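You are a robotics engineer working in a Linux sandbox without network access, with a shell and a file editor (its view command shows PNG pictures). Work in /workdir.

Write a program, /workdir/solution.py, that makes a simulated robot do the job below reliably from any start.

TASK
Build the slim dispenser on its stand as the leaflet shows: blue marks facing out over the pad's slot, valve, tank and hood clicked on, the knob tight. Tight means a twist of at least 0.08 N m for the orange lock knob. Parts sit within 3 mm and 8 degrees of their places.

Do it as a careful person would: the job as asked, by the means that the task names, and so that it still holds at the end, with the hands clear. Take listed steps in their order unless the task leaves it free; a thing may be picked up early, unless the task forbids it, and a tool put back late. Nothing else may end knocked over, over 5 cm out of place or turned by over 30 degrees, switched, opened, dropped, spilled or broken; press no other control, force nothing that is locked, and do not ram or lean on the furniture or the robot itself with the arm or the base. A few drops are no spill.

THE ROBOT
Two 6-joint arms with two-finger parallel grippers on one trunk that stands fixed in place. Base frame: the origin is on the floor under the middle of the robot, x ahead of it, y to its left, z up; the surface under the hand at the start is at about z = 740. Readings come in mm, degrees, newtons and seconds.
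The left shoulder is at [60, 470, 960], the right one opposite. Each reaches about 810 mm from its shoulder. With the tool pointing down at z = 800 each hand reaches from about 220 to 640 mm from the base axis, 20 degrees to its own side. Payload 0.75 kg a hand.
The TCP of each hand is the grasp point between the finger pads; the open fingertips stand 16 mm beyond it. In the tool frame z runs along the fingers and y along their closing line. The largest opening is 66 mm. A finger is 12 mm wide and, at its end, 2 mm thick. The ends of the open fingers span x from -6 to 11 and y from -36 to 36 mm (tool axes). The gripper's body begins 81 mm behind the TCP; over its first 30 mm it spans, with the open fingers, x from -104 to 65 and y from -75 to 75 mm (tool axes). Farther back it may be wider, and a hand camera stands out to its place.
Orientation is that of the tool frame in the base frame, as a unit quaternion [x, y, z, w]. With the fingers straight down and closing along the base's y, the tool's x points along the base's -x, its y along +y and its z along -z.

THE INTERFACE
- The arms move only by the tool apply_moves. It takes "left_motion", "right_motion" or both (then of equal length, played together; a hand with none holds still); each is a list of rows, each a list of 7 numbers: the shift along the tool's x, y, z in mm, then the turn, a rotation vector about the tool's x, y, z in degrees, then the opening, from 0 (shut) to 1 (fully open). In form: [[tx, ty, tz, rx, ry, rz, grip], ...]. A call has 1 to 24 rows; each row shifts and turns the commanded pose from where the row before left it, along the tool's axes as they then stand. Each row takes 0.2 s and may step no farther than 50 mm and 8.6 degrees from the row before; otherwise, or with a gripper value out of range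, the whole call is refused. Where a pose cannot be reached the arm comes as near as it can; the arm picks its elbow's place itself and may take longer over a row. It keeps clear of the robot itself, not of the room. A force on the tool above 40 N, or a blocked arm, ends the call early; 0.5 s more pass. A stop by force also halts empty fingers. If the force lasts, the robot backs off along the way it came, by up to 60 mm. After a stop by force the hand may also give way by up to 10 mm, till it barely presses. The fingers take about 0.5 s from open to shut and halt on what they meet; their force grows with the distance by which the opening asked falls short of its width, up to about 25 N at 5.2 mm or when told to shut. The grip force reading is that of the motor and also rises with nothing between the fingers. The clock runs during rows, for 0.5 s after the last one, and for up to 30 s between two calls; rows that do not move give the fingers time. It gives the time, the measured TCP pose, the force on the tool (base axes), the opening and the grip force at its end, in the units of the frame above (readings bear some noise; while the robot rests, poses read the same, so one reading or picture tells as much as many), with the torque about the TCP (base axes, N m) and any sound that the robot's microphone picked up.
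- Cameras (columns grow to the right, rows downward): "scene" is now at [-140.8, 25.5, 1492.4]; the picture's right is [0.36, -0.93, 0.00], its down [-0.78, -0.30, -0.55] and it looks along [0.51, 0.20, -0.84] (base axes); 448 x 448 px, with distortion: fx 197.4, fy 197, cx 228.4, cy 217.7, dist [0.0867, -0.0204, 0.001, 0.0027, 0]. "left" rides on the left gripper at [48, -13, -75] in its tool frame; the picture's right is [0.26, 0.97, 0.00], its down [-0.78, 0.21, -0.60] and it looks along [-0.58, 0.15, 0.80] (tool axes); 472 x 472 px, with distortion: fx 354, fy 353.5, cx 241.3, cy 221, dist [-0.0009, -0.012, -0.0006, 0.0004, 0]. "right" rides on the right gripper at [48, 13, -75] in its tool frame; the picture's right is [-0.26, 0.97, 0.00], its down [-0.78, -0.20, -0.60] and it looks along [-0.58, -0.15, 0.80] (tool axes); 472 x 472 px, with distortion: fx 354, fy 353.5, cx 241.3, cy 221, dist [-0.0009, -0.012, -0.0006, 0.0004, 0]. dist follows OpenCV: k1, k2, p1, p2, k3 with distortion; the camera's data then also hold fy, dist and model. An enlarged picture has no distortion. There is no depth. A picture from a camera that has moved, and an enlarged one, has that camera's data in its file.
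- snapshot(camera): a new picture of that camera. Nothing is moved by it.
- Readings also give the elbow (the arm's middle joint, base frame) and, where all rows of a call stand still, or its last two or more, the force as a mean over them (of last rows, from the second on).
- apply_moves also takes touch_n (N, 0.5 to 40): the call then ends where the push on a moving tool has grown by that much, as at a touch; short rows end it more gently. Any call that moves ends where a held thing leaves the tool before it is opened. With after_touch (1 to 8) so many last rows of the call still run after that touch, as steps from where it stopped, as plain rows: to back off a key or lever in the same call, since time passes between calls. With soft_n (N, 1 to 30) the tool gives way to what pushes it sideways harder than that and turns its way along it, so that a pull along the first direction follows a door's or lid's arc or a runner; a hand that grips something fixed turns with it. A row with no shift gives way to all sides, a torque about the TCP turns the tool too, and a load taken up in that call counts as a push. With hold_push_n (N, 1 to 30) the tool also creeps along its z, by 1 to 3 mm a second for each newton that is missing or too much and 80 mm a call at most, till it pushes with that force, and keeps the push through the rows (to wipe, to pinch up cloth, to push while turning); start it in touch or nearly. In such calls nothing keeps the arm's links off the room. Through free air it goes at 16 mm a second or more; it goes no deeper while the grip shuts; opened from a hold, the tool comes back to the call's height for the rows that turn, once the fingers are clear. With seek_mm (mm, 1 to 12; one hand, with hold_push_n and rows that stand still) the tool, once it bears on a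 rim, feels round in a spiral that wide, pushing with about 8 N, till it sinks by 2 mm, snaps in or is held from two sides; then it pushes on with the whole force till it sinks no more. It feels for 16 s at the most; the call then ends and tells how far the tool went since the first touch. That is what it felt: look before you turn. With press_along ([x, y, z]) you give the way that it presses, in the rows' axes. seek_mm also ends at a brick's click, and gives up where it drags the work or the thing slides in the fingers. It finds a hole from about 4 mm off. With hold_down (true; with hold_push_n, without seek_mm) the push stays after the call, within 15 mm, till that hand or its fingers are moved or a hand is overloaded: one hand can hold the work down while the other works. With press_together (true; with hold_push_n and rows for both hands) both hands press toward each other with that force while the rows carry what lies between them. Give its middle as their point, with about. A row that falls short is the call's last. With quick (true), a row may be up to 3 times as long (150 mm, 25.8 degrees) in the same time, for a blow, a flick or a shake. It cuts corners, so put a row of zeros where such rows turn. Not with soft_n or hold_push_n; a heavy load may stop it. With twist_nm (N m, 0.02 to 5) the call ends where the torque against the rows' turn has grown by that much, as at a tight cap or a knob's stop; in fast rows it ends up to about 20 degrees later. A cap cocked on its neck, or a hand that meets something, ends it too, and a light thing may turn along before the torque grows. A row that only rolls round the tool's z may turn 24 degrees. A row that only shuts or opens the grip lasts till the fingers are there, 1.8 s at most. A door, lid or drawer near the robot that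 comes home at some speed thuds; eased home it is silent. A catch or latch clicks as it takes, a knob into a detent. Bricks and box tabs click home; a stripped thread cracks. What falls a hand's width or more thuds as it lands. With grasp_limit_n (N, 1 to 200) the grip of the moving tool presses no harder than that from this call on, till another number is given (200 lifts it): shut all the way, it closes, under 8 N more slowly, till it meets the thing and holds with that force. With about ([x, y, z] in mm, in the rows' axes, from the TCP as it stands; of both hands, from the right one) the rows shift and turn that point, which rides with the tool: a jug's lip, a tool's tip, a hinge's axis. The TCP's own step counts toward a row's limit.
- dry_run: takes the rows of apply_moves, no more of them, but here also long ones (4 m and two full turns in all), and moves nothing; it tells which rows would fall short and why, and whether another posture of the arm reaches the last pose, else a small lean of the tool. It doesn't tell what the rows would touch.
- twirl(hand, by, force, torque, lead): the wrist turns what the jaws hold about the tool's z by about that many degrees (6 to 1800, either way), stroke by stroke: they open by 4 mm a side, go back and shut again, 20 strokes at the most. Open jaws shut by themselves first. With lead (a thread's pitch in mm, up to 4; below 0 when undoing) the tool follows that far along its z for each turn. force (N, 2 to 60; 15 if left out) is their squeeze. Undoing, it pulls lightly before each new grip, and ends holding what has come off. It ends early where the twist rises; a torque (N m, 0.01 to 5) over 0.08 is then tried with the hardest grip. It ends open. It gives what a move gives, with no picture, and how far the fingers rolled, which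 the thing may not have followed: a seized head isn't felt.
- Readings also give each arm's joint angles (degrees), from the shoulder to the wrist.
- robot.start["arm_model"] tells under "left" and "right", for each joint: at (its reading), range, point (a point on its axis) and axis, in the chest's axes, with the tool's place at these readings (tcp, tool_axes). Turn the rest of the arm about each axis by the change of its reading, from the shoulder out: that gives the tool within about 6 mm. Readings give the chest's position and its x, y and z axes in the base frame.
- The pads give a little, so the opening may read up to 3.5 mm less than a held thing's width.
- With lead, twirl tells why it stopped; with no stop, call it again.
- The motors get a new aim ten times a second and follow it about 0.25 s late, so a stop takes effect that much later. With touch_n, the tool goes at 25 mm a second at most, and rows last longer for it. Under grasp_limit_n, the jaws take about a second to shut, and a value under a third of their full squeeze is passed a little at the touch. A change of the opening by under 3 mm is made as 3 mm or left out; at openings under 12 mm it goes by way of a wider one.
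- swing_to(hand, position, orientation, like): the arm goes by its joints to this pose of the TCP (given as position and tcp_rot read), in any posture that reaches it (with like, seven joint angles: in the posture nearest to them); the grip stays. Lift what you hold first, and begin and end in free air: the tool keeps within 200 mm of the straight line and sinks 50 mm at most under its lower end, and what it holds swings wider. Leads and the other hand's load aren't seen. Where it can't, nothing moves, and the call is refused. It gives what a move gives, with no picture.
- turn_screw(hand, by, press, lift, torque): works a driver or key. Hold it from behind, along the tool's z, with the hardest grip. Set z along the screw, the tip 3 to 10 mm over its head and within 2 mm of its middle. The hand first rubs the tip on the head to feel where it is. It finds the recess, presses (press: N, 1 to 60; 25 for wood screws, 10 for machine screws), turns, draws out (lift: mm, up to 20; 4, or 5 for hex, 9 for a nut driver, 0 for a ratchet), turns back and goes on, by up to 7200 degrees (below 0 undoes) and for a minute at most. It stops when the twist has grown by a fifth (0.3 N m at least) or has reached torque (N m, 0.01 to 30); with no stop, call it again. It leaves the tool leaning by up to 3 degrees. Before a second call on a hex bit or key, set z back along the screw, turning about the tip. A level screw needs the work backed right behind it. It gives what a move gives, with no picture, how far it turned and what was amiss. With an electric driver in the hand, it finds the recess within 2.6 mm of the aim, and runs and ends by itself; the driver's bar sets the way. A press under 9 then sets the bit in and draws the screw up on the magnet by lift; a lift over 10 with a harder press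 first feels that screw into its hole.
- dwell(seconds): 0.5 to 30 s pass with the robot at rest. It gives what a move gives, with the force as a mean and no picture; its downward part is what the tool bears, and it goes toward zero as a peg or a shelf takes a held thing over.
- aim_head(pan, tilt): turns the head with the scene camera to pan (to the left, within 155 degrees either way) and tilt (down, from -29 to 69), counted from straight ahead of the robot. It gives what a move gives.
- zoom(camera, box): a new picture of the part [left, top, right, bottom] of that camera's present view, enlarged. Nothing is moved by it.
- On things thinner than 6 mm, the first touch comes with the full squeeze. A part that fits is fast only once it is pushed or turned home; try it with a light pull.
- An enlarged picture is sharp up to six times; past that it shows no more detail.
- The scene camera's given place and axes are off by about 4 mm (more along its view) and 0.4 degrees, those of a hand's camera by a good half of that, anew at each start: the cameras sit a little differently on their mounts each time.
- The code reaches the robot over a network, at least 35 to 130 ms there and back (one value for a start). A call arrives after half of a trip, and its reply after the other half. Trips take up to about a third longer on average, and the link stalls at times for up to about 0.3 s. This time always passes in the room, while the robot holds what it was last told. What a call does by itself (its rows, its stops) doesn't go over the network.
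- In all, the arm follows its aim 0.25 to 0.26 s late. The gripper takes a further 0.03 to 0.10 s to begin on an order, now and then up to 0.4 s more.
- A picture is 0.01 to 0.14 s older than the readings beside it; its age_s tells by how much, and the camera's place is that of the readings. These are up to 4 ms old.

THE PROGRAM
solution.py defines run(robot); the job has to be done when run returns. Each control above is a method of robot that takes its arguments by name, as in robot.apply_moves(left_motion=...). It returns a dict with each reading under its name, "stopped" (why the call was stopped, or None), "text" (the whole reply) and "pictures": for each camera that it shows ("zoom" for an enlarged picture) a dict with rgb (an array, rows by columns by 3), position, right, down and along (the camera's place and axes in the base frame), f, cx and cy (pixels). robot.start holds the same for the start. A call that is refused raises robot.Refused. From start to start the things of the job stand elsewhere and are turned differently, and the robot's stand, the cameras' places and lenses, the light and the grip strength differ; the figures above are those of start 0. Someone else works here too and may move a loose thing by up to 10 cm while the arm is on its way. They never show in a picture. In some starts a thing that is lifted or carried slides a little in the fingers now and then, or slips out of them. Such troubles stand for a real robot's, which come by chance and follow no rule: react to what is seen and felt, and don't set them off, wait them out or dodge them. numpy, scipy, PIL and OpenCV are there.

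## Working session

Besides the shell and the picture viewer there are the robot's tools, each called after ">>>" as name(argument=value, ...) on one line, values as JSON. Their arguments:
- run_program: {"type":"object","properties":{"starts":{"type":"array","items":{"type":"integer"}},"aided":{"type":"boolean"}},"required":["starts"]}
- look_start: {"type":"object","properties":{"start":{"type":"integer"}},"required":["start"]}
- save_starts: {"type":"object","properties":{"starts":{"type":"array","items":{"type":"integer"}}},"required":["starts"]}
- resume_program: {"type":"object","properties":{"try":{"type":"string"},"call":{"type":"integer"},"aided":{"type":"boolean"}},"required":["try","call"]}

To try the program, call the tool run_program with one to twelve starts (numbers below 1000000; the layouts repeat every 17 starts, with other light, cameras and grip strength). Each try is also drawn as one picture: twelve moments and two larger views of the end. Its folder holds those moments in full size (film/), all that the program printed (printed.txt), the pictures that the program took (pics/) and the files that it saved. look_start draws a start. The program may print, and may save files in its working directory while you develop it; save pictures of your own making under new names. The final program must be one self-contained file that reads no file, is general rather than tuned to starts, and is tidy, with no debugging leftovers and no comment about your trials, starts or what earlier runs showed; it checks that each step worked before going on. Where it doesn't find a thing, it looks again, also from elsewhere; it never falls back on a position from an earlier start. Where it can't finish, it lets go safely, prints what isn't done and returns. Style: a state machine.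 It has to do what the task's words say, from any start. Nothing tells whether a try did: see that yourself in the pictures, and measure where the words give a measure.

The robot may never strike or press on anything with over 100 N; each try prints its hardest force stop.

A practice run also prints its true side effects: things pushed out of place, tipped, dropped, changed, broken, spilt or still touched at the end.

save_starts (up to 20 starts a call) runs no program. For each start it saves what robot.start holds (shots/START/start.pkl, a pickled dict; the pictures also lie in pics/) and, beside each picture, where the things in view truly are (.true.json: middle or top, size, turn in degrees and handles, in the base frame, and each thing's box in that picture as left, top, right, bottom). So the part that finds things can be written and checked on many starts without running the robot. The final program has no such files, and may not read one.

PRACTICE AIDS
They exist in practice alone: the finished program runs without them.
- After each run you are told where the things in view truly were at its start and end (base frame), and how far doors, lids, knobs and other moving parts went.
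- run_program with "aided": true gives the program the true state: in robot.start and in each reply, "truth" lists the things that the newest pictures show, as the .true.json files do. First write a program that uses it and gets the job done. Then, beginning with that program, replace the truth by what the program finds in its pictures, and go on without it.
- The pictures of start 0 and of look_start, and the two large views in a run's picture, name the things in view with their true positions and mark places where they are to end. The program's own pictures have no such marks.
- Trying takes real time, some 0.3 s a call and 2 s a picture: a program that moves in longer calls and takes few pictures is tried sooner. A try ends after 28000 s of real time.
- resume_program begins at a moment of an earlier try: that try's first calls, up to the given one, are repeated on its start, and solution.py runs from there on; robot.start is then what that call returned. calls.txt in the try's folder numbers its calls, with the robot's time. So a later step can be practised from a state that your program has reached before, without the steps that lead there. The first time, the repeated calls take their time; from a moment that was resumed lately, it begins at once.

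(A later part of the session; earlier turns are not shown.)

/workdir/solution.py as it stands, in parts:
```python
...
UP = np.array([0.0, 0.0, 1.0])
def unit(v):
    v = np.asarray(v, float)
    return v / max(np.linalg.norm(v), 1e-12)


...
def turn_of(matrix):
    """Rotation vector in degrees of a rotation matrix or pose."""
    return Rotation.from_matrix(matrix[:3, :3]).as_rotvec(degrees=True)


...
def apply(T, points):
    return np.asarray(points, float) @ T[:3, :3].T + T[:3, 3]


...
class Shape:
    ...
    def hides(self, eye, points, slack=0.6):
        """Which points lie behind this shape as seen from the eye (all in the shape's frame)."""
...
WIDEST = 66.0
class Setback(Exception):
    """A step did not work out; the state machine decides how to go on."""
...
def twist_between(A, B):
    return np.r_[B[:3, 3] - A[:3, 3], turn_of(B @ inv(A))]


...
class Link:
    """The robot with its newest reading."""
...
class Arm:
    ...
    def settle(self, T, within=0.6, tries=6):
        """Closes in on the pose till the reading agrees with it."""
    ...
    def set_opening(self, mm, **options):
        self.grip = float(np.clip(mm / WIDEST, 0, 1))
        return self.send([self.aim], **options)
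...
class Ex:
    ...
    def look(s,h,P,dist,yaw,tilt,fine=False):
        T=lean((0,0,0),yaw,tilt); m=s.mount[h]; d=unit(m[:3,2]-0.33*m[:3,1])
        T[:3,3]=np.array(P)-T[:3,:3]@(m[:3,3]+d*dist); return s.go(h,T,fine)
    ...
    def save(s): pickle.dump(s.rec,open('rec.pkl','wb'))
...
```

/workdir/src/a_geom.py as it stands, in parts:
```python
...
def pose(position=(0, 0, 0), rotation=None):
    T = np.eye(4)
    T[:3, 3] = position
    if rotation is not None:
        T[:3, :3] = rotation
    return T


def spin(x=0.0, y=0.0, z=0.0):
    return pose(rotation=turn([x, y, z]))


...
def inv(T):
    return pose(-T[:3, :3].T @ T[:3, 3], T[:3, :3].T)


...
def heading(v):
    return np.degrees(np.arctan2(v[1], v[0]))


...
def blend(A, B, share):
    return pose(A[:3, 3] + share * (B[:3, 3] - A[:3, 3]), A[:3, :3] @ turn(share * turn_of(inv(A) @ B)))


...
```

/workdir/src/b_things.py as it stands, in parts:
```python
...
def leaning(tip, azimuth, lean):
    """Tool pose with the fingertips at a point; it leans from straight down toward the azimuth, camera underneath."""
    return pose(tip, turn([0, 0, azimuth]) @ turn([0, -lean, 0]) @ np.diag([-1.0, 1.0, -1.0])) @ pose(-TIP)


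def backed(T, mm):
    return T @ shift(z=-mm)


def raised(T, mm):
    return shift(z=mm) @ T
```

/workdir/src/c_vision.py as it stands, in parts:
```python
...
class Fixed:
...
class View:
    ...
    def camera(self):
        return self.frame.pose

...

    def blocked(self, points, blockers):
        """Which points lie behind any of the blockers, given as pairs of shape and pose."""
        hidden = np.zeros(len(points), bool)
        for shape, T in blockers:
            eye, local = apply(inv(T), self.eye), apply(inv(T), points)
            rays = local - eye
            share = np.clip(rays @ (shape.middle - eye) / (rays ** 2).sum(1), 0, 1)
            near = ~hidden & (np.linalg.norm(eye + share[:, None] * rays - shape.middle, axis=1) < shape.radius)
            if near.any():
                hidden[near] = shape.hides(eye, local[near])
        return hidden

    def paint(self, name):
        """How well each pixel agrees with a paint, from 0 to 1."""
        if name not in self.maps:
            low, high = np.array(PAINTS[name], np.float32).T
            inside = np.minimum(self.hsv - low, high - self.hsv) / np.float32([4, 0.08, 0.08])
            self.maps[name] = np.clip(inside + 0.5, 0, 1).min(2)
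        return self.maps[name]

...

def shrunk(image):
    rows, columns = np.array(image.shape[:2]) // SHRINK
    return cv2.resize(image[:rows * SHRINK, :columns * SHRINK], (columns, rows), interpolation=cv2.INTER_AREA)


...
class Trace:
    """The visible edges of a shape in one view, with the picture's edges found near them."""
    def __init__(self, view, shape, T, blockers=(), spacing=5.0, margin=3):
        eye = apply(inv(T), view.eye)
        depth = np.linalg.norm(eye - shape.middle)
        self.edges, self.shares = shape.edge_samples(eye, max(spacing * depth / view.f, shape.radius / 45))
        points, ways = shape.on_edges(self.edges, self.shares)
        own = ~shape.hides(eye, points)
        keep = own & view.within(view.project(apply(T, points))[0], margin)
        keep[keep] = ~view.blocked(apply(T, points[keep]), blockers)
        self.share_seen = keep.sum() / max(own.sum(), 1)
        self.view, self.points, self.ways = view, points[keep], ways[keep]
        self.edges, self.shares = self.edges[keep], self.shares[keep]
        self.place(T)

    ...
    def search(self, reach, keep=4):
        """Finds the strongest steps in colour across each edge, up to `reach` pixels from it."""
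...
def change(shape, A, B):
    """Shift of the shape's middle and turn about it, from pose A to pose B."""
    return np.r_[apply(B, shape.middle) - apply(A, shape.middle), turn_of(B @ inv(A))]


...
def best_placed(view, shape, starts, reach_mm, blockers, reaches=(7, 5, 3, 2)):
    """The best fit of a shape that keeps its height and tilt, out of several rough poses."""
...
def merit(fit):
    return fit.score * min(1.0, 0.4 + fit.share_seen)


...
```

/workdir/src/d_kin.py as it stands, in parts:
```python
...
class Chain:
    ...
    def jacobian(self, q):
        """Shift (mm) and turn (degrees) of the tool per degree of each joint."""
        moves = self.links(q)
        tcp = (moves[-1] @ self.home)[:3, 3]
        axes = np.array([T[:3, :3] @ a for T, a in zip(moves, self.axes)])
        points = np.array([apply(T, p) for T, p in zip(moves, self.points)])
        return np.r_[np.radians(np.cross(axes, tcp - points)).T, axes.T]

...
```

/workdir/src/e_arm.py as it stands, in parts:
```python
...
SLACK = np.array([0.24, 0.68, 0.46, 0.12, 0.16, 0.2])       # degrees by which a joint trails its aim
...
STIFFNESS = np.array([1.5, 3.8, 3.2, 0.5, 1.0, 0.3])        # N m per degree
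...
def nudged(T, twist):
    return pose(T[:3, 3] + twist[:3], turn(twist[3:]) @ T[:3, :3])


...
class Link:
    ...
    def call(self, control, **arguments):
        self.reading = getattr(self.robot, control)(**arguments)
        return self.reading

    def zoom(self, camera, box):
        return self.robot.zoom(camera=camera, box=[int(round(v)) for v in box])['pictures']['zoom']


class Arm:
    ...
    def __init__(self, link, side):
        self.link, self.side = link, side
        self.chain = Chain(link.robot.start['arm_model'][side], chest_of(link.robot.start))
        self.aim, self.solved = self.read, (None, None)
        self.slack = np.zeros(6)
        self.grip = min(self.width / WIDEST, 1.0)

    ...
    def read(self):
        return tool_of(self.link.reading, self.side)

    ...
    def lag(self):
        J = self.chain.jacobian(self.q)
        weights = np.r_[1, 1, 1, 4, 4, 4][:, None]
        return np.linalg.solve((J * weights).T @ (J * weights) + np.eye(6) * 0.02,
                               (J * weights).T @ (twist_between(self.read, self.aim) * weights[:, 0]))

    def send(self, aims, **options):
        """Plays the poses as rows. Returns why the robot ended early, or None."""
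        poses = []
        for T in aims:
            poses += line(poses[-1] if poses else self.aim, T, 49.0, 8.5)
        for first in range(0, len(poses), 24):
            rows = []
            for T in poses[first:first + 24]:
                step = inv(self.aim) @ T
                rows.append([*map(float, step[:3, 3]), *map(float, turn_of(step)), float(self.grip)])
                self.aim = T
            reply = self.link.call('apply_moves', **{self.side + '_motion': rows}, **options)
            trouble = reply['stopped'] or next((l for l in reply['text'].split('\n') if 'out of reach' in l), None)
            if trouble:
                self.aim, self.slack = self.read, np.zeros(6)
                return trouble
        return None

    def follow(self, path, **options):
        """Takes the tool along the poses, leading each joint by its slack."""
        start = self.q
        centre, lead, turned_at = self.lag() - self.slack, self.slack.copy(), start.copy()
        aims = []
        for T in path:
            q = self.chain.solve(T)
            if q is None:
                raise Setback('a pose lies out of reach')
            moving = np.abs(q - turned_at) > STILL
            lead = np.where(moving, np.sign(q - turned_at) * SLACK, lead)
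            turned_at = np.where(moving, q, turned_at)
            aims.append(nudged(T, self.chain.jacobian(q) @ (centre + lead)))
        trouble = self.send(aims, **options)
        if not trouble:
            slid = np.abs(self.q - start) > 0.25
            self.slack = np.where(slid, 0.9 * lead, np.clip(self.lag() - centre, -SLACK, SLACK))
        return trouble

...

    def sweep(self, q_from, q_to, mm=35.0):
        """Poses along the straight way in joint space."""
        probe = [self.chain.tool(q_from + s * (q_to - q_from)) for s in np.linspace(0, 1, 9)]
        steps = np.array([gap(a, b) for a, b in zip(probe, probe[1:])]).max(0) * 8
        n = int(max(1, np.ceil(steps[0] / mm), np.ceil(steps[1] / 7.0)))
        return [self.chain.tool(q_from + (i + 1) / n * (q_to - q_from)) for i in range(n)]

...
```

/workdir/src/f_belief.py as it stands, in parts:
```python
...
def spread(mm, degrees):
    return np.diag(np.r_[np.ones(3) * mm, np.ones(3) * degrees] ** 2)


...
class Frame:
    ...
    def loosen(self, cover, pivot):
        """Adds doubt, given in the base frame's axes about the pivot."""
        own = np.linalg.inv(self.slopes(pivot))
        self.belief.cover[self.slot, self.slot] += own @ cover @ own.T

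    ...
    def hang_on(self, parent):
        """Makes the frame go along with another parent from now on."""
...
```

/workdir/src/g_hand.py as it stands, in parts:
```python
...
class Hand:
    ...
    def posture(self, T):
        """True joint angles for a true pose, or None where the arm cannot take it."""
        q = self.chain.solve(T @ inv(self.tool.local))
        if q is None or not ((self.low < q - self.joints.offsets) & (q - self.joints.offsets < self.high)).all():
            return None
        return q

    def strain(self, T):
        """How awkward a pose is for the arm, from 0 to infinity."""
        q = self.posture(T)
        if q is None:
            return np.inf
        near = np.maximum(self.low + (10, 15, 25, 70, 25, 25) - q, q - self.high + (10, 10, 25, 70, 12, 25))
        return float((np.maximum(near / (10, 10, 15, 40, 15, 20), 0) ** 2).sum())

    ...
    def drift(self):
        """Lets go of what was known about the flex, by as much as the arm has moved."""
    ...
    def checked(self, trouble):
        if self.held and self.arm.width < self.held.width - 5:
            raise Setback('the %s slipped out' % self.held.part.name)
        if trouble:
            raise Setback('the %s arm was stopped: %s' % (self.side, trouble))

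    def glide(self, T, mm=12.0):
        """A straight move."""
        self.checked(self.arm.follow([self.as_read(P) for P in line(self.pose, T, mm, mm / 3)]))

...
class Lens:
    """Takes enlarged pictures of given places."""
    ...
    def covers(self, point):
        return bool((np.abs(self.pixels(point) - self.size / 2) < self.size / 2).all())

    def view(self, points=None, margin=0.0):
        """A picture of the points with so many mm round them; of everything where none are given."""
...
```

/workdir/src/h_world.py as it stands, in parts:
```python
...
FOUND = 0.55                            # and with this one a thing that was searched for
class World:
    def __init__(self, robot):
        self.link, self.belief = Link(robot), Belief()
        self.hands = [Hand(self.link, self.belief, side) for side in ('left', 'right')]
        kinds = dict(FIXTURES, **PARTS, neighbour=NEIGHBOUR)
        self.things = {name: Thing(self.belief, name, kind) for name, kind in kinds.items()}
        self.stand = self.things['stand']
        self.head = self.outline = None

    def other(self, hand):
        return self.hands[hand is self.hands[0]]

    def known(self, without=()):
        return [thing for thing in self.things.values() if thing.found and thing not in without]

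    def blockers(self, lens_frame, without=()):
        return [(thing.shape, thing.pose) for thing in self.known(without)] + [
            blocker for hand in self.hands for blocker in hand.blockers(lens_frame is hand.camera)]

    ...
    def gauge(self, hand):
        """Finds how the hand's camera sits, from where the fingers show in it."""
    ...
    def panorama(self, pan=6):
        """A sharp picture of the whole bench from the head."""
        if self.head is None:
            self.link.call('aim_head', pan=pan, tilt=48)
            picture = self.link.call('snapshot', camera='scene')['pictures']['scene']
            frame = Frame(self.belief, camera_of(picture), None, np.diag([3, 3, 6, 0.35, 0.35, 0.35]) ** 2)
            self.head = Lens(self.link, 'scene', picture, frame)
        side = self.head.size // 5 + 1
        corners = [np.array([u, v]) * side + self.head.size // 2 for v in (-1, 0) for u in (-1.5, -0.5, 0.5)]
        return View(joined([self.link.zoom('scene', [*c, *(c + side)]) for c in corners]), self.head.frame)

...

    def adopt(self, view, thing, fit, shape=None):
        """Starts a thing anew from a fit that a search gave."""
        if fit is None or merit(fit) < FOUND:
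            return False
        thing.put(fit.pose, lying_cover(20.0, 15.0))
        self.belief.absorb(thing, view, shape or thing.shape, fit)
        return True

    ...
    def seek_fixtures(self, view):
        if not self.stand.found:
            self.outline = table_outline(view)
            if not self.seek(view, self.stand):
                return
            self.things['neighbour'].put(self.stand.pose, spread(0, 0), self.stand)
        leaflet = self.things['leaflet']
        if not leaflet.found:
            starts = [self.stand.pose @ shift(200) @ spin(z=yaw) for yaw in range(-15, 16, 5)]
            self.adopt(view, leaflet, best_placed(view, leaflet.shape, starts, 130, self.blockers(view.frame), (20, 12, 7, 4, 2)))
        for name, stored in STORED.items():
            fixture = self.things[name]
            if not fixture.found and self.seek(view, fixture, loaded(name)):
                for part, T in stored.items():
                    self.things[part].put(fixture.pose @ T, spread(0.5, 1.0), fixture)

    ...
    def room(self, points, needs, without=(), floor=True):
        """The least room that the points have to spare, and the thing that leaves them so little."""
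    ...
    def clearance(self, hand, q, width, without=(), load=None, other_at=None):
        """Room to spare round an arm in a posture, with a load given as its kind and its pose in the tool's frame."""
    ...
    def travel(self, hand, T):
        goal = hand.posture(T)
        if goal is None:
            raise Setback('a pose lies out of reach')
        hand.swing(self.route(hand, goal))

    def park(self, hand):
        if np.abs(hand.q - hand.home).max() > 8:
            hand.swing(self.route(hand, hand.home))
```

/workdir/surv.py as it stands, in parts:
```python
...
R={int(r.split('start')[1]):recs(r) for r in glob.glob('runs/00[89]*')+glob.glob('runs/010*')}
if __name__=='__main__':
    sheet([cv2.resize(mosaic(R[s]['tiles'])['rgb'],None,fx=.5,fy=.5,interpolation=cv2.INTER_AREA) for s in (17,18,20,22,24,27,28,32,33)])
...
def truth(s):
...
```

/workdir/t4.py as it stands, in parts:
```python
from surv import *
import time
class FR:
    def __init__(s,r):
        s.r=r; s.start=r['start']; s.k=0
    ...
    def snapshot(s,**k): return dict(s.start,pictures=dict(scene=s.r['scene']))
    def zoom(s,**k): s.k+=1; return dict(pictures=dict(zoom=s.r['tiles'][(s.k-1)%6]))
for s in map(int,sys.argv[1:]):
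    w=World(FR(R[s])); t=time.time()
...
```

View /tmp/a.png

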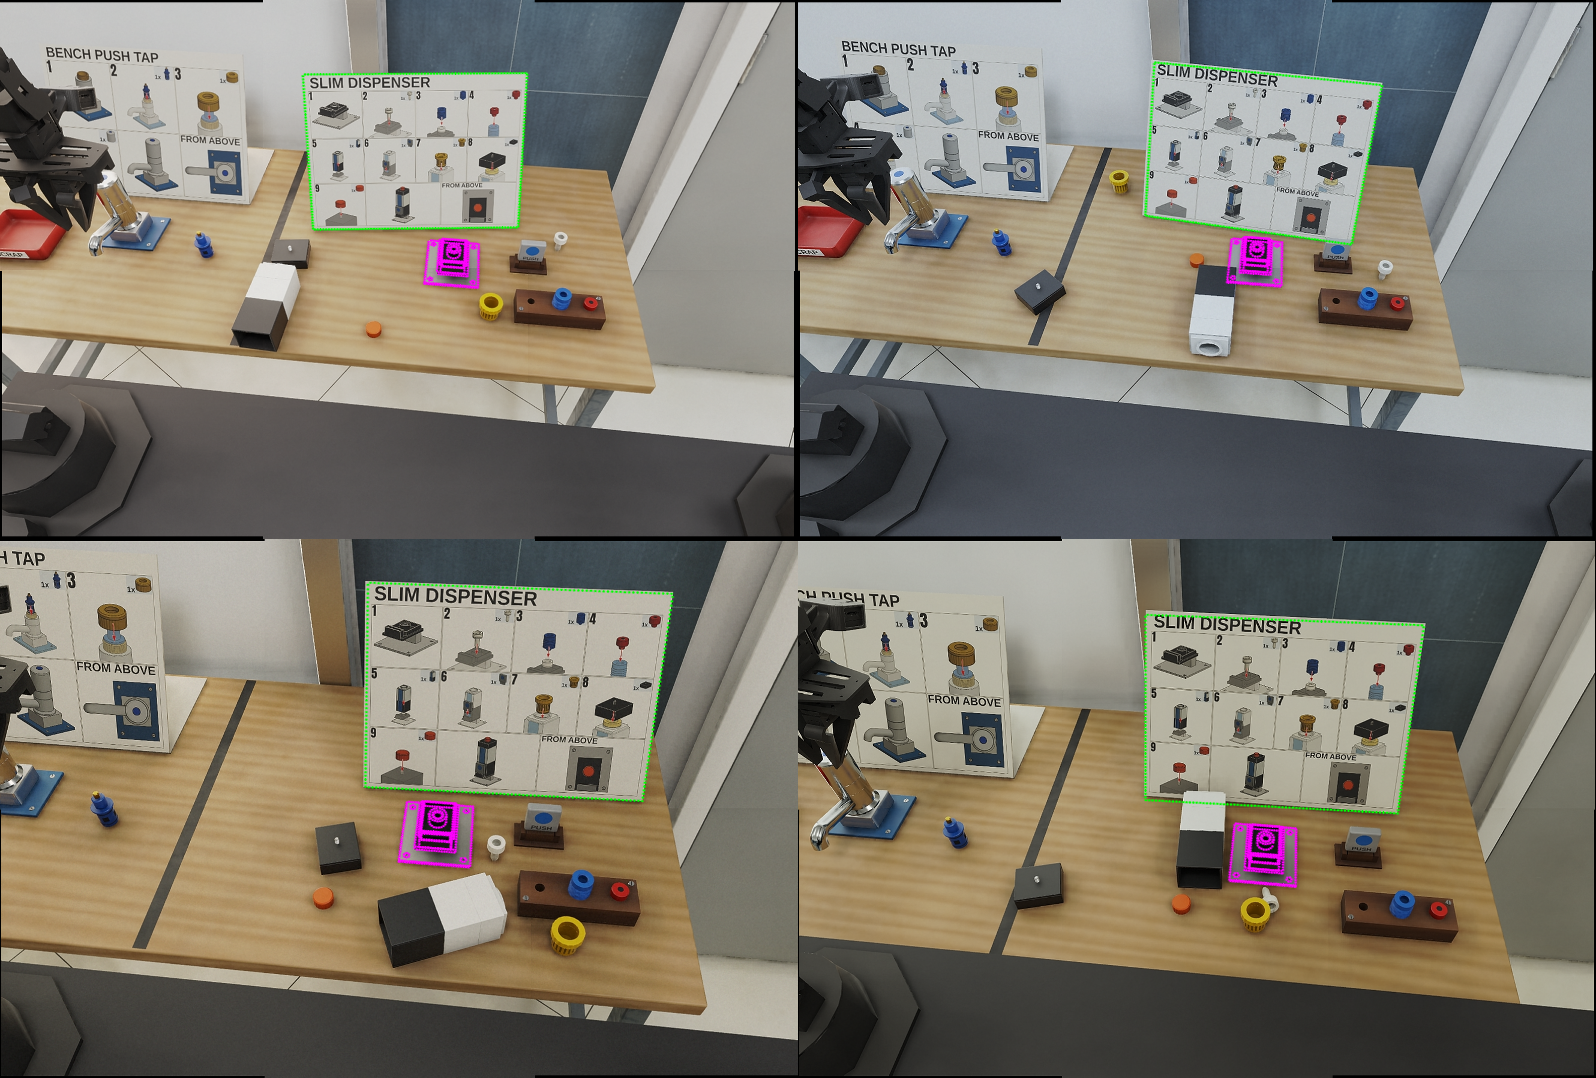

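```bash
cd /workdir && python - <<'E'
s=open('src/h_world.py').read()
s=s.replace('''    def adopt(self, view, thing, fit, shape=None):
        """Starts a thing anew from a fit that a search gave."""
        if fit is None or merit(fit) < FOUND:''','''    def adopt(self, view, thing, fit, shape=None, least=FOUND):
        """Starts a thing anew from a fit that a search gave."""
        if fit is None or merit(fit) < least:''')
s=s.replace('''            self.adopt(view, leaflet, best_placed(view, leaflet.shape, starts, 130, self.blockers(view.frame), (20, 12, 7, 4, 2)))
''','''            fit = best_placed(view, leaflet.shape, starts, 130, self.blockers(view.frame), (20, 12, 7, 4, 2))
            if fit and fit.score > 0.3:
                leaflet.put(fit.pose, spread(0, 0), view.frame)
                leaflet.hang_on(self.stand)
''')
s=s.replace("shape=None, least=FOUND):","shape=None):").replace("merit(fit) < least:","merit(fit) < FOUND:")
s=s.replace('''                leaflet.put(fit.pose, spread(0, 0), view.frame)
                leaflet.hang_on(self.stand)
''','''                leaflet.put(fit.pose, spread(0, 0), self.stand)
''')
open('src/h_world.py','w').write(s)
s=open('src/e_arm.py').read()
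s=s.replace('''        self.slack = np.zeros(6)
        self.grip''','''        self.slack, self.sag, self.touching = np.zeros(6), np.zeros(6), False
        self.grip''')
s=s.replace('''        """Takes the tool along the poses, leading each joint by its slack."""
        start = self.q
        centre, lead, turned_at = self.lag() - self.slack, self.slack.copy(), start.copy()
''','''        """Takes the tool along the poses, leading each joint by its slack and making up for its sag.
        The sag is measured only while the tool touches nothing."""
        start = self.q
        if not self.touching:
            self.sag = self.lag() - self.slack
        lead, turned_at = self.slack.copy(), start.copy()
''')
s=s.replace("(centre + lead)","(self.sag + lead)").replace("self.lag() - centre","self.lag() - self.sag")
s=s.replace('''    def sweep(self''','''    def push(self, force, rows=4):
        """Builds up a force (N, base frame) where the tool is, by giving each joint the deflection that it takes."""
        J = self.chain.jacobian(self.q)
        torque = np.degrees(J[:3].T @ force) / 1000
        self.slack = SLACK * np.clip(torque / (STIFFNESS * SLACK), -1, 1)
        self.touching = True
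        aim = nudged(self.read, J @ (self.sag + self.slack + torque / STIFFNESS))
        return self.send([blend(self.aim, aim, (i + 1) / rows) for i in range(rows)])

    def sweep(self''')
s=s.replace("self.aim, self.slack = self.read, np.zeros(6)\n                return trouble","self.aim, self.slack, self.touching = self.read, np.zeros(6), True\n                return trouble")
open('src/e_arm.py','w').write(s)
E
cat > src/i_plan.py <<'E'


# --------------------------------------------------------------------------- choosing hands, grips and places

STANDOFF = 80.0                         # how far back from a grip the hand takes its first look
HOLDS = dict(                           # the width between the fingers, and from where to where along the part's z
    nozzle=(24, 29, 40), pump=(28, 13, 36), valve=(22, 8, 19), tank=(56, 112, 142), pad=(46.8, 42, 63),
    strainer=(40.6, 26, 37), hood=(56, 4, 24), knob=(26.6, 0.5, 14))
ENTRY = dict(                           # how far above its seat a part first meets something
    nozzle=29, pump=8, valve=8, tank=64, pad=16, strainer=26, hood=20, knob=10)


class Grip:
    """The tool's pose in a part's frame."""

    def __init__(self, T, width, cost, family):
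        self.pose, self.width, self.cost, self.family = T, width, cost, family
        self.opening = min(width + 18, WIDEST)


def grips(part, T):
    """The grips that are worth trying on a part at the pose T."""
    width, low, high = HOLDS[part.name]
    upright = abs(T[2, 2]) > 0.99
    if part.kind.turns:
        azimuths = (0, 180)
    else:
        azimuths = heading(-T[2]) + np.arange(0, 360, 15 if upright else 180)
    for lean in (0, 15, -15, 25, -25, 35, -35, 45, -45, 55, -55, 70, -70, 90, -90, 110, -110, 135, -135, 155, -155, 180):
        sine, cosine = np.sin(np.radians(lean)), np.cos(np.radians(lean))
        z = (low + high) / 2 - max((high - low) / 2 - 1.3 - 5 * abs(sine), 0) * np.clip(2 * cosine, -1, 1)
        cost = (min(abs(lean - 25), abs(lean + 25) + 20) / 30) ** 2
        for azimuth in azimuths:
            yield Grip(spin(z=azimuth) @ leaning((2 * sine, 0, z), 0, lean), width, cost, (lean, azimuth if part.kind.turns else 0))


class Move:
    """A part is taken by a hand with a grip and brought to a pose, given in the stand's frame."""

    def __init__(self, cost, part, hand, grip, goal, seats):
        self.cost, self.part, self.hand, self.grip, self.goal, self.seats = cost, part, hand, grip, goal, seats
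        self.start = part.pose


class Planner:
    """Finds the next move for one part."""

    def __init__(self, world, part, without=()):
        self.world, self.part, self.without = world, part, [part, *without]
        self.seatings = {}

    def tightness(self, hand, T, opening):
        """The price of coming to a pose along the tool's z with the fingers open."""
        spares = []
        for back in (0, 10, 30, 55, STANDOFF):
            q = hand.posture(backed(T, back))
            spares.append(-1 if q is None else self.world.clearance(hand, q, opening, self.without, None, self.world.other(hand).home)[0])
            if spares[-1] < 0:
                return np.inf
        return 2 * (max(8 - min(spares[1:]), 0) / 8) ** 2

    def picks(self, T):
        """Hands and grips that reach the part at the pose T, each with its price before looking at the room."""
        for grip in grips(self.part, T):
            tool = T @ grip.pose
            if tool[2, 2] < -0.5 and abs(tool[2, 1]) < 0.45:
                for hand in self.world.hands:
                    cost = grip.cost + hand.strain(tool)
                    if cost < np.inf:
                        yield cost + hand.strain(backed(tool, STANDOFF)), hand, grip

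    def delivery(self, hand, grip, goals, entry):
        """The cheapest of the goals for a part in this grip, as its price and its pose."""
        options = []
        for goal in goals:
            tool = goal @ grip.pose
            cost = hand.strain(tool)
            if cost < np.inf:
                options.append((cost + hand.strain(raised(tool, entry + 20)), goal))
        return cheapest(options, lambda goal: self.tightness(hand, goal @ grip.pose, min(grip.width + 10, WIDEST)))

    def seating(self, hand, grip):
        """The price of seating the part from this grip, and the tool's pose for it."""
        if (hand, grip.family) not in self.seatings:
            seat = self.world.stand.pose @ self.part.kind.seat
            goals = [seat @ spin(z=yaw) for yaw in self.part.kind.turns or range(0, 360, 15)]
            cost, goal = self.delivery(hand, grip, goals, ENTRY[self.part.name])
            self.seatings[hand, grip.family] = cost, None if goal is None else goal @ grip.pose
        return self.seatings[hand, grip.family]

    def direct(self, T):
        """The cheapest move that takes the part from the pose T straight to its seat."""
        options = [(cost + self.seating(hand, grip)[0], (hand, grip)) for cost, hand, grip in self.picks(T)]
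        cost, best = cheapest(options, lambda option: self.tightness(option[0], T @ option[1].pose, option[1].opening))
        if best is None:
            return None
        goal = inv(self.world.stand.pose) @ self.seating(*best)[1] @ inv(best[1].pose)
        return Move(cost, self.part, *best, goal, True)


def cheapest(options, surcharge):
    """The best of the pairs of price and option, once a costly surcharge is added to those that could still win."""
    best = np.inf, None
    for cost, option in sorted(options, key=lambda pair: pair[0]):
        if cost >= best[0] - 0.1:
            break
        best = min(best, (cost + surcharge(option), option), key=lambda pair: pair[0])
    return best
E
cat > t6.py <<'E'
exec(open('t4.py').read().split('for s in map')[0])
def fake(s):
    w=World(FR(R[17+s%17])); tr=truth(s)
    for h in w.hands: h.arm.solved=(w.link.reading,h.home)
    for k,T in tr.items(): w.things[k].put(T,spread(1,1))
    w.things['neighbour'].put(w.stand.pose,spread(0,0),w.stand)
    x,y=w.stand.pose[:2,3]; w.outline=np.float32([(x-230,y-345),(x+330,y-345),(x+330,y+800),(x-230,y+800)])
    return w
def show(m):
    if m is None: return 'NONE'
    T=m.start@m.grip.pose
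    return f'{m.hand.side[0]}{m.grip.family[0]}:{m.cost:.1f}'
if __name__=='__main__':
  for s in range(17):
    w=fake(s); t=time.time(); out=[]
    for k in PARTS:
        p=w.things[k]; pl=Planner(w,p); m=pl.direct(p.pose); out.append(k[:4]+' '+show(m))
        p.put(w.stand.pose@p.kind.seat,spread(1,1))
    print(s,f'{time.time()-t:.0f}s',*out,sep=' | ')
E
python t6.py
```

```text
0 | 3s | nozz l25:0.0 | pump l25:0.0 | valv r25:0.1 | tank NONE | pad l35:0.7 | stra l25:0.0 | hood l0:0.7 | knob l25:0.0
1 | 2s | nozz r25:0.0 | pump r25:0.0 | valv r25:0.0 | tank NONE | pad r25:0.0 | stra r45:0.5 | hood NONE | knob l35:0.1
2 | 2s | nozz l25:0.0 | pump r25:0.0 | valv r25:0.0 | tank NONE | pad r35:0.1 | stra r35:0.2 | hood l25:0.9 | knob l25:0.0
3 | 2s | nozz r25:0.0 | pump r25:0.0 | valv r25:0.0 | tank NONE | pad r25:0.0 | stra r35:0.1 | hood NONE | knob l35:0.1
4 | 2s | nozz r35:0.1 | pump l25:0.0 | valv r25:0.1 | tank NONE | pad l35:0.7 | stra l25:0.0 | hood l-15:4.4 | knob l25:0.0
5 | 1s | nozz r25:0.0 | pump r25:0.0 | valv r25:0.0 | tank NONE | pad r25:0.0 | stra l35:0.8 | hood l45:3.9 | knob l35:0.1
6 | 2s | nozz l25:0.0 | pump l25:0.0 | valv r35:0.1 | tank NONE | pad l35:0.7 | stra r35:0.2 | hood l0:0.7 | knob l25:0.0
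7 | 2s | nozz l35:1.1 | pump l25:0.0 | valv l25:0.0 | tank NONE | pad l35:0.2 | stra l25:0.0 | hood l-25:0.4 | knob l25:0.0
8 | 2s | nozz r35:0.1 | pump l25:0.0 | valv r25:0.1 | tank NONE | pad l35:0.7 | stra l25:0.0 | hood l25:0.0 | knob l25:0.0
9 | 2s | nozz l25:0.0 | pump r25:0.0 | valv r25:0.0 | tank NONE | pad r35:0.1 | stra l25:0.1 | hood l25:0.0 | knob l25:0.0
10 | 2s | nozz NONE | pump r25:0.0 | valv r25:0.0 | tank NONE | pad r25:0.1 | stra r25:0.0 | hood l-25:0.5 | knob l25:0.1
11 | 1s | nozz r25:0.0 | pump r25:0.0 | valv r25:0.0 | tank NONE | pad r25:0.3 | stra r25:0.1 | hood NONE | knob l35:0.2
12 | 2s | nozz l25:0.0 | pump l25:0.0 | valv r35:0.1 | tank NONE | pad NONE | stra l25:0.0 | hood l25:0.0 | knob l25:0.0
13 | 2s | nozz l35:0.1 | pump r25:0.0 | valv r25:0.0 | tank NONE | pad r25:0.3 | stra r25:0.0 | hood NONE | knob l35:0.2
14 | 2s | nozz l25:0.0 | pump r25:0.0 | valv r25:0.0 | tank NONE | pad r35:0.1 | stra l25:0.0 | hood l25:0.2 | knob l25:0.0
15 | 2s | nozz r25:0.0 | pump r25:0.0 | valv r25:0.0 | tank NONE | pad r35:0.1 | stra l25:0.0 | hood l35:0.8 | knob l25:0.0
16 | 1s | nozz r25:0.0 | pump r25:0.0 | valv r25:0.0 | tank NONE | pad r35:0.1 | stra l25:0.0 | hood l25:0.0 | knob l35:0.1
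```

```bash
cd /workdir && python - <<'E'
s=open('src/c_vision.py').read()
a=s.index("    def blocked(self, points, blockers):"); b=s.index("    def paint(self, name):")
s=s[:a]+s[b:]
s=s.replace('''def shrunk(image):''','''def blocked(eye, points, blockers):
    """Which points lie behind any of the blockers, given as pairs of shape and pose."""
    hidden = np.zeros(len(points), bool)
    for shape, T in blockers:
        source, local = apply(inv(T), eye), apply(inv(T), points)
        rays = local - source
        share = np.clip(rays @ (shape.middle - source) / (rays ** 2).sum(1), 0, 1)
        near = ~hidden & (np.linalg.norm(source + share[:, None] * rays - shape.middle, axis=1) < shape.radius)
        if near.any():
            hidden[near] = shape.hides(source, local[near])
    return hidden


def shrunk(image):''')
s=s.replace("view.blocked(","blocked(view.eye, ")
open('src/c_vision.py','w').write(s)
s=open('src/i_plan.py').read()
s+='''

def vantage(world, hand, points, across=np.zeros(3), without=(), leans=(30, 45, 58)):
    """A pose from which the hand's camera sees the points, as far as can be at right angles to `across`."""
    centre, mount = points.mean(0), hand.camera.local
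    sight = unit(mount[:3, 2] - 0.33 * mount[:3, 1])
    blockers = [(thing.shape, thing.pose) for thing in world.known(without)] + world.other(hand).blockers(False)
    options = []
    for azimuth in heading(centre - hand.chain.shoulder) + np.arange(-90, 91, 15):
        for lean in leans:
            for distance in (170, 230, 300, 380):
                T = leaning((0, 0, 0), azimuth, lean)
                way = T[:3, :3] @ sight
                T[:3, 3] = centre - way * distance - T[:3, :3] @ mount[:3, 3]
                options.append((hand.strain(T) + distance / 200 + 2 * (way @ across) ** 2 + way[2] ** 2, T))

    def surcharge(T):
        if world.clearance(hand, hand.posture(T), WIDEST)[0] < 20:
            return np.inf
        return 8 * blocked(apply(T, mount[:3, 3]), points, blockers).mean()

    return cheapest(options, surcharge)
'''
open('src/i_plan.py','w').write(s)
E
cat > src/k_build.py <<'E'


# --------------------------------------------------------------------------- the job

SUPPORT = dict(nozzle='stand', pump='nozzle', valve='pump', tank='stand', pad='stand', strainer='tank', hood='tank', knob='hood')
CLICKS = ('valve', 'tank', 'hood')


class Builder:
    """The state machine. Each state is a method that returns the next one."""

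    def __init__(self, robot):
        self.world = World(robot)
        self.todo = list(PARTS)
        self.move = None

    @property
    def hand(self):
        return self.move.hand

    @property
    def part(self):
        return self.move.part

    def run(self):
        state = self.wake
        while state:
            state = state()

    def wake(self):
        for hand in self.world.hands:
            self.world.gauge(hand)
        return self.survey

    def survey(self):
        world = self.world
        for hand in world.hands:
            world.park(hand)
        if not self.todo:
            return None
        world.search(world.panorama(), self.todo)
        return self.plan

    def plan(self):
        part = self.world.things[self.todo[0]]
        self.move = Planner(self.world, part).direct(part.pose)
        return self.approach

    def near(self, point, reach):
        return [thing for thing in self.world.known([self.part]) if thing.name not in ('leaflet', 'neighbour')
                and np.linalg.norm(thing.middle - point) < reach + thing.shape.radius]

    def gripping(self):
        """The tool's pose for the planned grip, as the part lies now."""
        return self.part.pose @ self.move.grip.pose

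    def approach(self):
        world, hand, part = self.world, self.hand, self.part
        hand.arm.set_opening(self.move.grip.opening)
        world.travel(hand, backed(self.gripping(), STANDOFF))
        if not world.look(hand.lens, [part] + self.near(part.middle, 50), part.corners)[0]:
            raise Setback('the %s is not where it was' % part.name)
        return self.grasp

    def grasp(self):
        world, hand, part, grip = self.world, self.hand, self.part, self.move.grip
        for back in (35, 12):
            hand.glide(backed(self.gripping(), back))
            if not world.look(hand.lens, [part])[0]:
                raise Setback('the %s is not where it was' % part.name)
        hand.glide(self.gripping(), 5)
        hand.settle(self.gripping(), 1.0)
        world.look(hand.lens, [part])
        hand.arm.touching = True
        hand.arm.set_opening(0)
        if abs(hand.width - grip.width + 1.5) > 4:
            raise Setback('the fingers missed the %s' % part.name)
        hand.drift()
        part.hang_on(hand.tool)
        part.loosen(spread(1.0, 2.0), apply(hand.pose, TIP))
        hand.held = Held(part, hand.width)
        world.look(hand.lens, [part])
        return self.lift

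    def lift(self):
        hand = self.hand
        hand.glide(raised(hand.pose, 35), 7)
        hand.arm.touching = False
        self.part.loosen(spread(0.7, 1.5), apply(hand.pose, TIP))
        self.world.look(hand.lens, [self.part])
        return self.carry

    def placing(self, height=0.0):
        """The tool's pose that holds the part so high over its goal."""
        goal = self.world.stand.pose @ self.move.goal
        if self.move.seats:
            support = self.world.things[SUPPORT[self.part.name]]
            if support is not self.world.stand:
                goal = pose(apply(support.pose @ inv(support.kind.seat), self.move.goal[:3, 3]) - goal[:3, 3]) @ goal
        return raised(goal, height) @ inv(self.part.local)

    def carry(self):
        world, hand, part = self.world, self.hand, self.part
        world.travel(hand, self.placing(ENTRY[part.name] + 20))
        part.loosen(spread(0.5, 1.0), apply(hand.pose, TIP))
        self.watch([hand])
        watcher = world.other(hand)
        joint = self.joint()
        _, T = vantage(world, watcher, joint, unit(joint.mean(0) - hand.camera.pose[:3, 3]), [part])
        if T is not None:
            world.travel(watcher, T)
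        return self.insert

    def joint(self):
        """Points round the place where the part meets what it goes on."""
        low, high = self.part.shape.low, self.part.shape.high
        top = min(high[2], 20) + min(ENTRY[self.part.name], 30)
        corners = [(x, y, z) for x in (low[0], high[0]) for y in (low[1], high[1]) for z in (top / 2, top)]
        return apply(self.world.stand.pose @ self.move.goal, corners)

    def watch(self, hands):
        world, part = self.world, self.part
        support = world.things[SUPPORT[part.name]]
        things = [part, world.stand] + [support] * (support is not world.stand)
        for hand in hands:
            if hand.lens.covers(part.middle):
                world.look(hand.lens, things, np.r_[part.corners, support.corners])

    def insert(self):
        world, hand, part = self.world, self.hand, self.part
        self.watch(world.hands)
        entry = ENTRY[part.name]
        for height in (entry + 8, entry + 2.5):
            hand.glide(self.placing(height), 5)
            hand.settle(self.placing(height))
            self.watch(world.hands)
        hand.settle(self.placing(entry + 2))
        hand.arm.touching = True
        for height in np.linspace(entry, -3, int(entry / 6) + 3)[1:]:
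            hand.glide(self.placing(height), 3)
            if (hand.pose[2, 3] - self.placing(height)[2, 3]) > 3:
                break
        self.watch(world.hands)
        for force in (10, 20, 30) if part.name in CLICKS else (6,):
            hand.checked(hand.arm.push(-UP * force))
            self.watch(world.hands)
        hand.checked(hand.arm.push(-UP * 1))
        return self.release

    def release(self):
        world, hand, part = self.world, self.hand, self.part
        hand.held = None
        part.hang_on(world.stand)
        hand.arm.set_opening(min(self.move.grip.width + 12, WIDEST))
        part.loosen(spread(1.0, 2.0), part.middle)
        hand.glide(backed(hand.pose, 60))
        hand.arm.touching = False
        self.watch(world.hands)
        self.todo.pop(0)
        return self.survey


class Held:
    def __init__(self, part, width):
        self.part, self.width = part, width


def run(robot):
    Builder(robot).run()
E
cat > hook.py <<'E'


# ---- development hook
import time as _time, os as _os, traceback as _tb
from PIL import Image as _Image
np.set_printoptions(suppress=True, precision=1, linewidth=200)
_LOG = open('log.txt', 'w'); _N = [0]; _B = [None]; _SH = []
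def log(*a):
    print(*a, file=_LOG, flush=True)
def _rel(th):
    w = _B[0].world
    if th.kind.seat is None or not w.stand.found: return ''
    E = inv(w.stand.pose @ th.kind.seat) @ th.pose
    s = f' seat{E[:3,3]} {turn_of(E)}' if np.linalg.norm(E[:3, 3]) < 100 else f' at{th.middle}'
    if isinstance(th.parent, Frame) and any(th.parent is h.tool for h in w.hands) and _B[0].move:
        G = th.local @ _B[0].move.grip.pose
        s += f' inhand{apply(G, TIP) - TIP} {turn_of(G)}'
    return s
_match = World.match
def _m(self, view, frame, shape, blockers, doubt):
    T0 = frame.pose; fit = _match(self, view, frame, shape, blockers, doubt)
    view.items = getattr(view, 'items', []) + [(shape, fit.pose, blockers, fit.score)]
    view.note = f'{getattr(frame, "name", "fingers")} s={fit.score:.2f} p={fit.paint:.2f} v={fit.share_seen:.2f} d={change(shape, T0, fit.pose)}'
    if not hasattr(frame, 'name'): log('     ', view.note)
    return fit
World.match = _m
_obs = World.observe
def _o(self, view, th):
    view.note = th.name; r = _obs(self, view, th); log('     ', getattr(view, 'n', ''), r, view.note, _rel(th)); return r
World.observe = _o
def _flush():
    while _SH:
        view = _SH.pop(0); sc = 1.0 if view.size[0] < 600 else 0.7
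        im = cv2.resize(np.clip(255 * (view.rgb / 255.) ** 0.75, 0, 255).astype(np.uint8), None, fx=sc, fy=sc)
        for shape, T, bl, score in getattr(view, 'items', []):
            view2 = view; keep = view.frame; view.frame = Fixed(view.cam0 if False else view.frame.pose)
            view.frame = keep
        for uv, score in getattr(view, 'dots', []):
            for u, v in (uv + .5) * sc - .5: cv2.circle(im, (int(u * 16), int(v * 16)), 9, (0, 255, 0) if score > SEEN else (255, 0, 255), -1, cv2.LINE_AA, 4)
        if view.who != 'scene': im = np.ascontiguousarray(im[::-1, ::-1])
        cv2.putText(im, f'{view.n} {view.who[0]} {view.state}', (4, 16), 0, .55, (255, 255, 0), 1, cv2.LINE_AA)
        _Image.fromarray(im).save(f'v{view.n:03d}.jpg', quality=88)
_m2 = World.match
def _m3(self, view, frame, shape, blockers, doubt):
    fit = _m2(self, view, frame, shape, blockers, doubt)
    view.dots = getattr(view, 'dots', []) + [(Trace(view, shape, fit.pose, blockers, 5.0).uv, fit.score)]
    return fit
World.match = _m3
_adopt = World.adopt
def _ad(self, view, thing, fit, *a):
    if fit: view.dots = getattr(view, 'dots', []) + [(Trace(view, thing.shape, fit.pose, (), 5.0).uv, merit(fit) - FOUND + SEEN)]
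    r = _adopt(self, view, thing, fit, *a); log('      seek', thing.name, r, fit and (round(merit(fit), 2), apply(fit.pose, thing.shape.middle), fit.pose[:3, 2])); return r
World.adopt = _ad
def _tag(view, who):
    _flush(); _N[0] += 1; view.n, view.who, view.state = _N[0], who, _B[0].now; _SH.append(view); return view
_view = Lens.view
Lens.view = lambda self, *a, **k: _tag(_view(self, *a, **k), self.name)
_pano = World.panorama
World.panorama = lambda self, *a, **k: _tag(_pano(self, *a, **k), 'scene')
_call = Link.call; _C = [0]
def _c(self, control, **k):
    r = _call(self, control, **k); _C[0] += 1
    side = 'left' if 'left_motion' in k else 'right' if 'right_motion' in k else None
    if side:
        arm = next(h.arm for h in _B[0].world.hands if h.side == side)
        snd = [l for l in r['text'].split('\n') if l.startswith(('sound', 'heard')) or 'click' in l or 'thud' in l or 'crack' in l]
        log(f"  t{r['t']:.0f} {side[0]}{len(k[side + '_motion'])} at{arm.read[:3,3]} lag{twist_between(arm.read, arm.aim)} F{arm.force} w{arm.width}", {a: b for a, b in k.items() if 'motion' not in a} or '', r['stopped'] or '', *snd)
    return r
Link.call = _c
def _wrap(name):
    f = getattr(Builder, name)
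    def g(self):
        self.now = name; m = self.move
        log(name.upper(), *((m.part.name, m.hand.side, m.grip.family, round(m.cost, 1), 'seat' if m.seats else f'aside{m.goal[:3,3]}') if m and name == 'approach' else ()), f'cpu{_time.process_time():.0f}')
        try: return f(self)
        except Setback as e: log('SETBACK', e); raise
    g.__name__ = name
    setattr(Builder, name, g)
for _n in [n for n in 'wake survey scout plan approach grasp lift carry align insert click screw set_down release verify press recover finish'.split() if hasattr(Builder, n)]: _wrap(_n)
def run(robot):
    b = _B[0] = Builder(robot); b.now = ''
    try: main(b)
    except Exception: print(_tb.format_exc()[-900:])
    _flush()
def main(b): b.run()
E
cat > mk.sh <<'E'
#!/bin/bash
# mk.sh [extra files]: builds solution.py with the development hook
cat src/*.py hook.py "$@" > solution.py && python -m py_compile solution.py
E
chmod +x mk.sh
cat > x1.py <<'E'
def main(b):
    b.todo=['nozzle','pump','valve','tank','pad','strainer','hood','knob']
    st=b.wake
    while st and not (st==b.plan and b.todo[0]=='tank'): st=st()
E
./mk.sh x1.py
```

```text
(no output)
```

>>> run_program(starts=[4], aided=true)

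```text
start 4: the program ran to its end; ended at 13 s after 18 calls; force stops 0; side effects: none; picture: runs/011_start4/film.png
truly, at the start (base frame, mm): white nozzle middle [330.0, -211.0, 760.0], turned 49.0 degrees; blue pump middle [325.0, -100.0, 784.0], turned -90.0 degrees; grey push pad middle [435.0, -55.0, 775.0], turned -90.0 degrees; yellow strainer middle [293.0, 27.0, 758.0], turned -18.0 degrees; red valve middle [325.0, -150.0, 776.0], turned -90.0 degrees; dispenser tank body middle [340.0, 264.0, 768.0], turned 67.0 degrees; tank hood middle [306.0, 119.0, 757.0], turned 44.0 degrees; orange lock knob middle [465.0, 206.0, 747.0], turned -160.0 degrees; dispenser leaflet middle [639.0, 90.0, 873.0], turned -90.0 degrees
truly, at the end (base frame, mm): white nozzle middle [330.0, -211.0, 760.0], turned 49.0 degrees; blue pump middle [325.0, -100.0, 784.0], turned -90.0 degrees; grey push pad middle [435.0, -55.0, 775.0], turned -90.0 degrees; yellow strainer middle [293.0, 27.0, 758.0], turned -18.0 degrees; red valve middle [325.0, -150.0, 776.0], turned -90.0 degrees; dispenser tank body middle [340.0, 264.0, 768.0], turned 67.0 degrees; tank hood middle [306.0, 119.0, 757.0], turned 44.0 degrees; orange lock knob middle [465.0, 206.0, 747.0], turned -160.0 degrees; blue cartridge middle [400.0, 570.0, 772.0], turned -90.0 degrees; chrome push cap middle [440.0, 740.0, 861.0], turned -90.0 degrees
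 ^^^^^^^^^^^^^^^
  File "solution.py", line 959, in pose
    return self.local if self.parent is None else self.parent.pose @ self.local
                                                  ^^^^^^^^^^^^^^^^
  File "solution.py", line 959, in pose
    return self.local if self.parent is None else self.parent.pose @ self.local
                                                  ^^^^^^^^^^^^^^^^
  File "solution.py", line 995, in pose
    q = self.arm.q + self.offsets
        ^^^^^^^^^^
  File "solution.py", line 811, in q
    q = self.chain.solve(self.read)
                         ^^^^^^^^^
  File "solution.py", line 798, in read
    return tool_of(self.link.reading, self.side)
  File "solution.py", line 743, in tool_of
    return pose(reading[side + '_position'], Rotation.from_quat(reading[side + '_tcp_rot']).as_matrix())
                ~~~~~~~^^^^^^^^^^^^^^^^^^^^
KeyError: 'right_position'
```

```bash
cd /workdir && python - <<'E'
s=open('src/e_arm.py').read()
s=s.replace('''    def zoom(self, camera, box):''','''    def snapshot(self, camera):
        return self.robot.snapshot(camera=camera)['pictures'][camera]

    def zoom(self, camera, box):''')
open('src/e_arm.py','w').write(s)
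s=open('src/h_world.py').read()
s=s.replace("self.link.call('snapshot', camera='scene')['pictures']['scene']","self.link.snapshot('scene')")
open('src/h_world.py','w').write(s)
s=open('hook.py').read()
s=s.replace("except Exception: print(_tb.format_exc()[-900:])","except Exception as e: log(_tb.format_exc()); print('EXC', repr(e)[:200])")
a=s.index("        for shape, T, bl, score in getattr"); b=s.index("        for uv, score in getattr")
s=s[:a]+s[b:]
open('hook.py','w').write(s)
E
./mk.sh x1.py
```

```text
(no output)
```

>>> run_program(starts=[4], aided=true)

```text
start 4: the program ran to its end; ended at 210 s after 207 calls; force stops 0; side effects: none; picture: runs/012_start4/film.png
truly, at the start (base frame, mm): white nozzle middle [330.0, -211.0, 760.0], turned 49.0 degrees; blue pump middle [325.0, -100.0, 784.0], turned -90.0 degrees; grey push pad middle [435.0, -55.0, 775.0], turned -90.0 degrees; yellow strainer middle [293.0, 27.0, 758.0], turned -18.0 degrees; red valve middle [325.0, -150.0, 776.0], turned -90.0 degrees; dispenser tank body middle [340.0, 264.0, 768.0], turned 67.0 degrees; tank hood middle [306.0, 119.0, 757.0], turned 44.0 degrees; orange lock knob middle [465.0, 206.0, 747.0], turned -160.0 degrees; dispenser leaflet middle [639.0, 90.0, 873.0], turned -90.0 degrees
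truly, at the end (base frame, mm): blue pump middle [398.0, 91.0, 807.0], turned -84.0 degrees; grey push pad middle [435.0, -55.0, 775.0], turned -90.0 degrees; yellow strainer middle [293.0, 27.0, 758.0], turned -18.0 degrees; red valve middle [358.0, 100.0, 750.0], turned 8.0 degrees; dispenser tank body middle [340.0, 264.0, 768.0], turned 67.0 degrees; tank hood middle [306.0, 119.0, 757.0], turned 44.0 degrees; orange lock knob middle [465.0, 206.0, 747.0], turned -160.0 degrees; blue cartridge middle [400.0, 570.0, 772.0], turned -90.0 degrees; chrome push cap middle [440.0, 740.0, 861.0], turned -90.0 degrees
```

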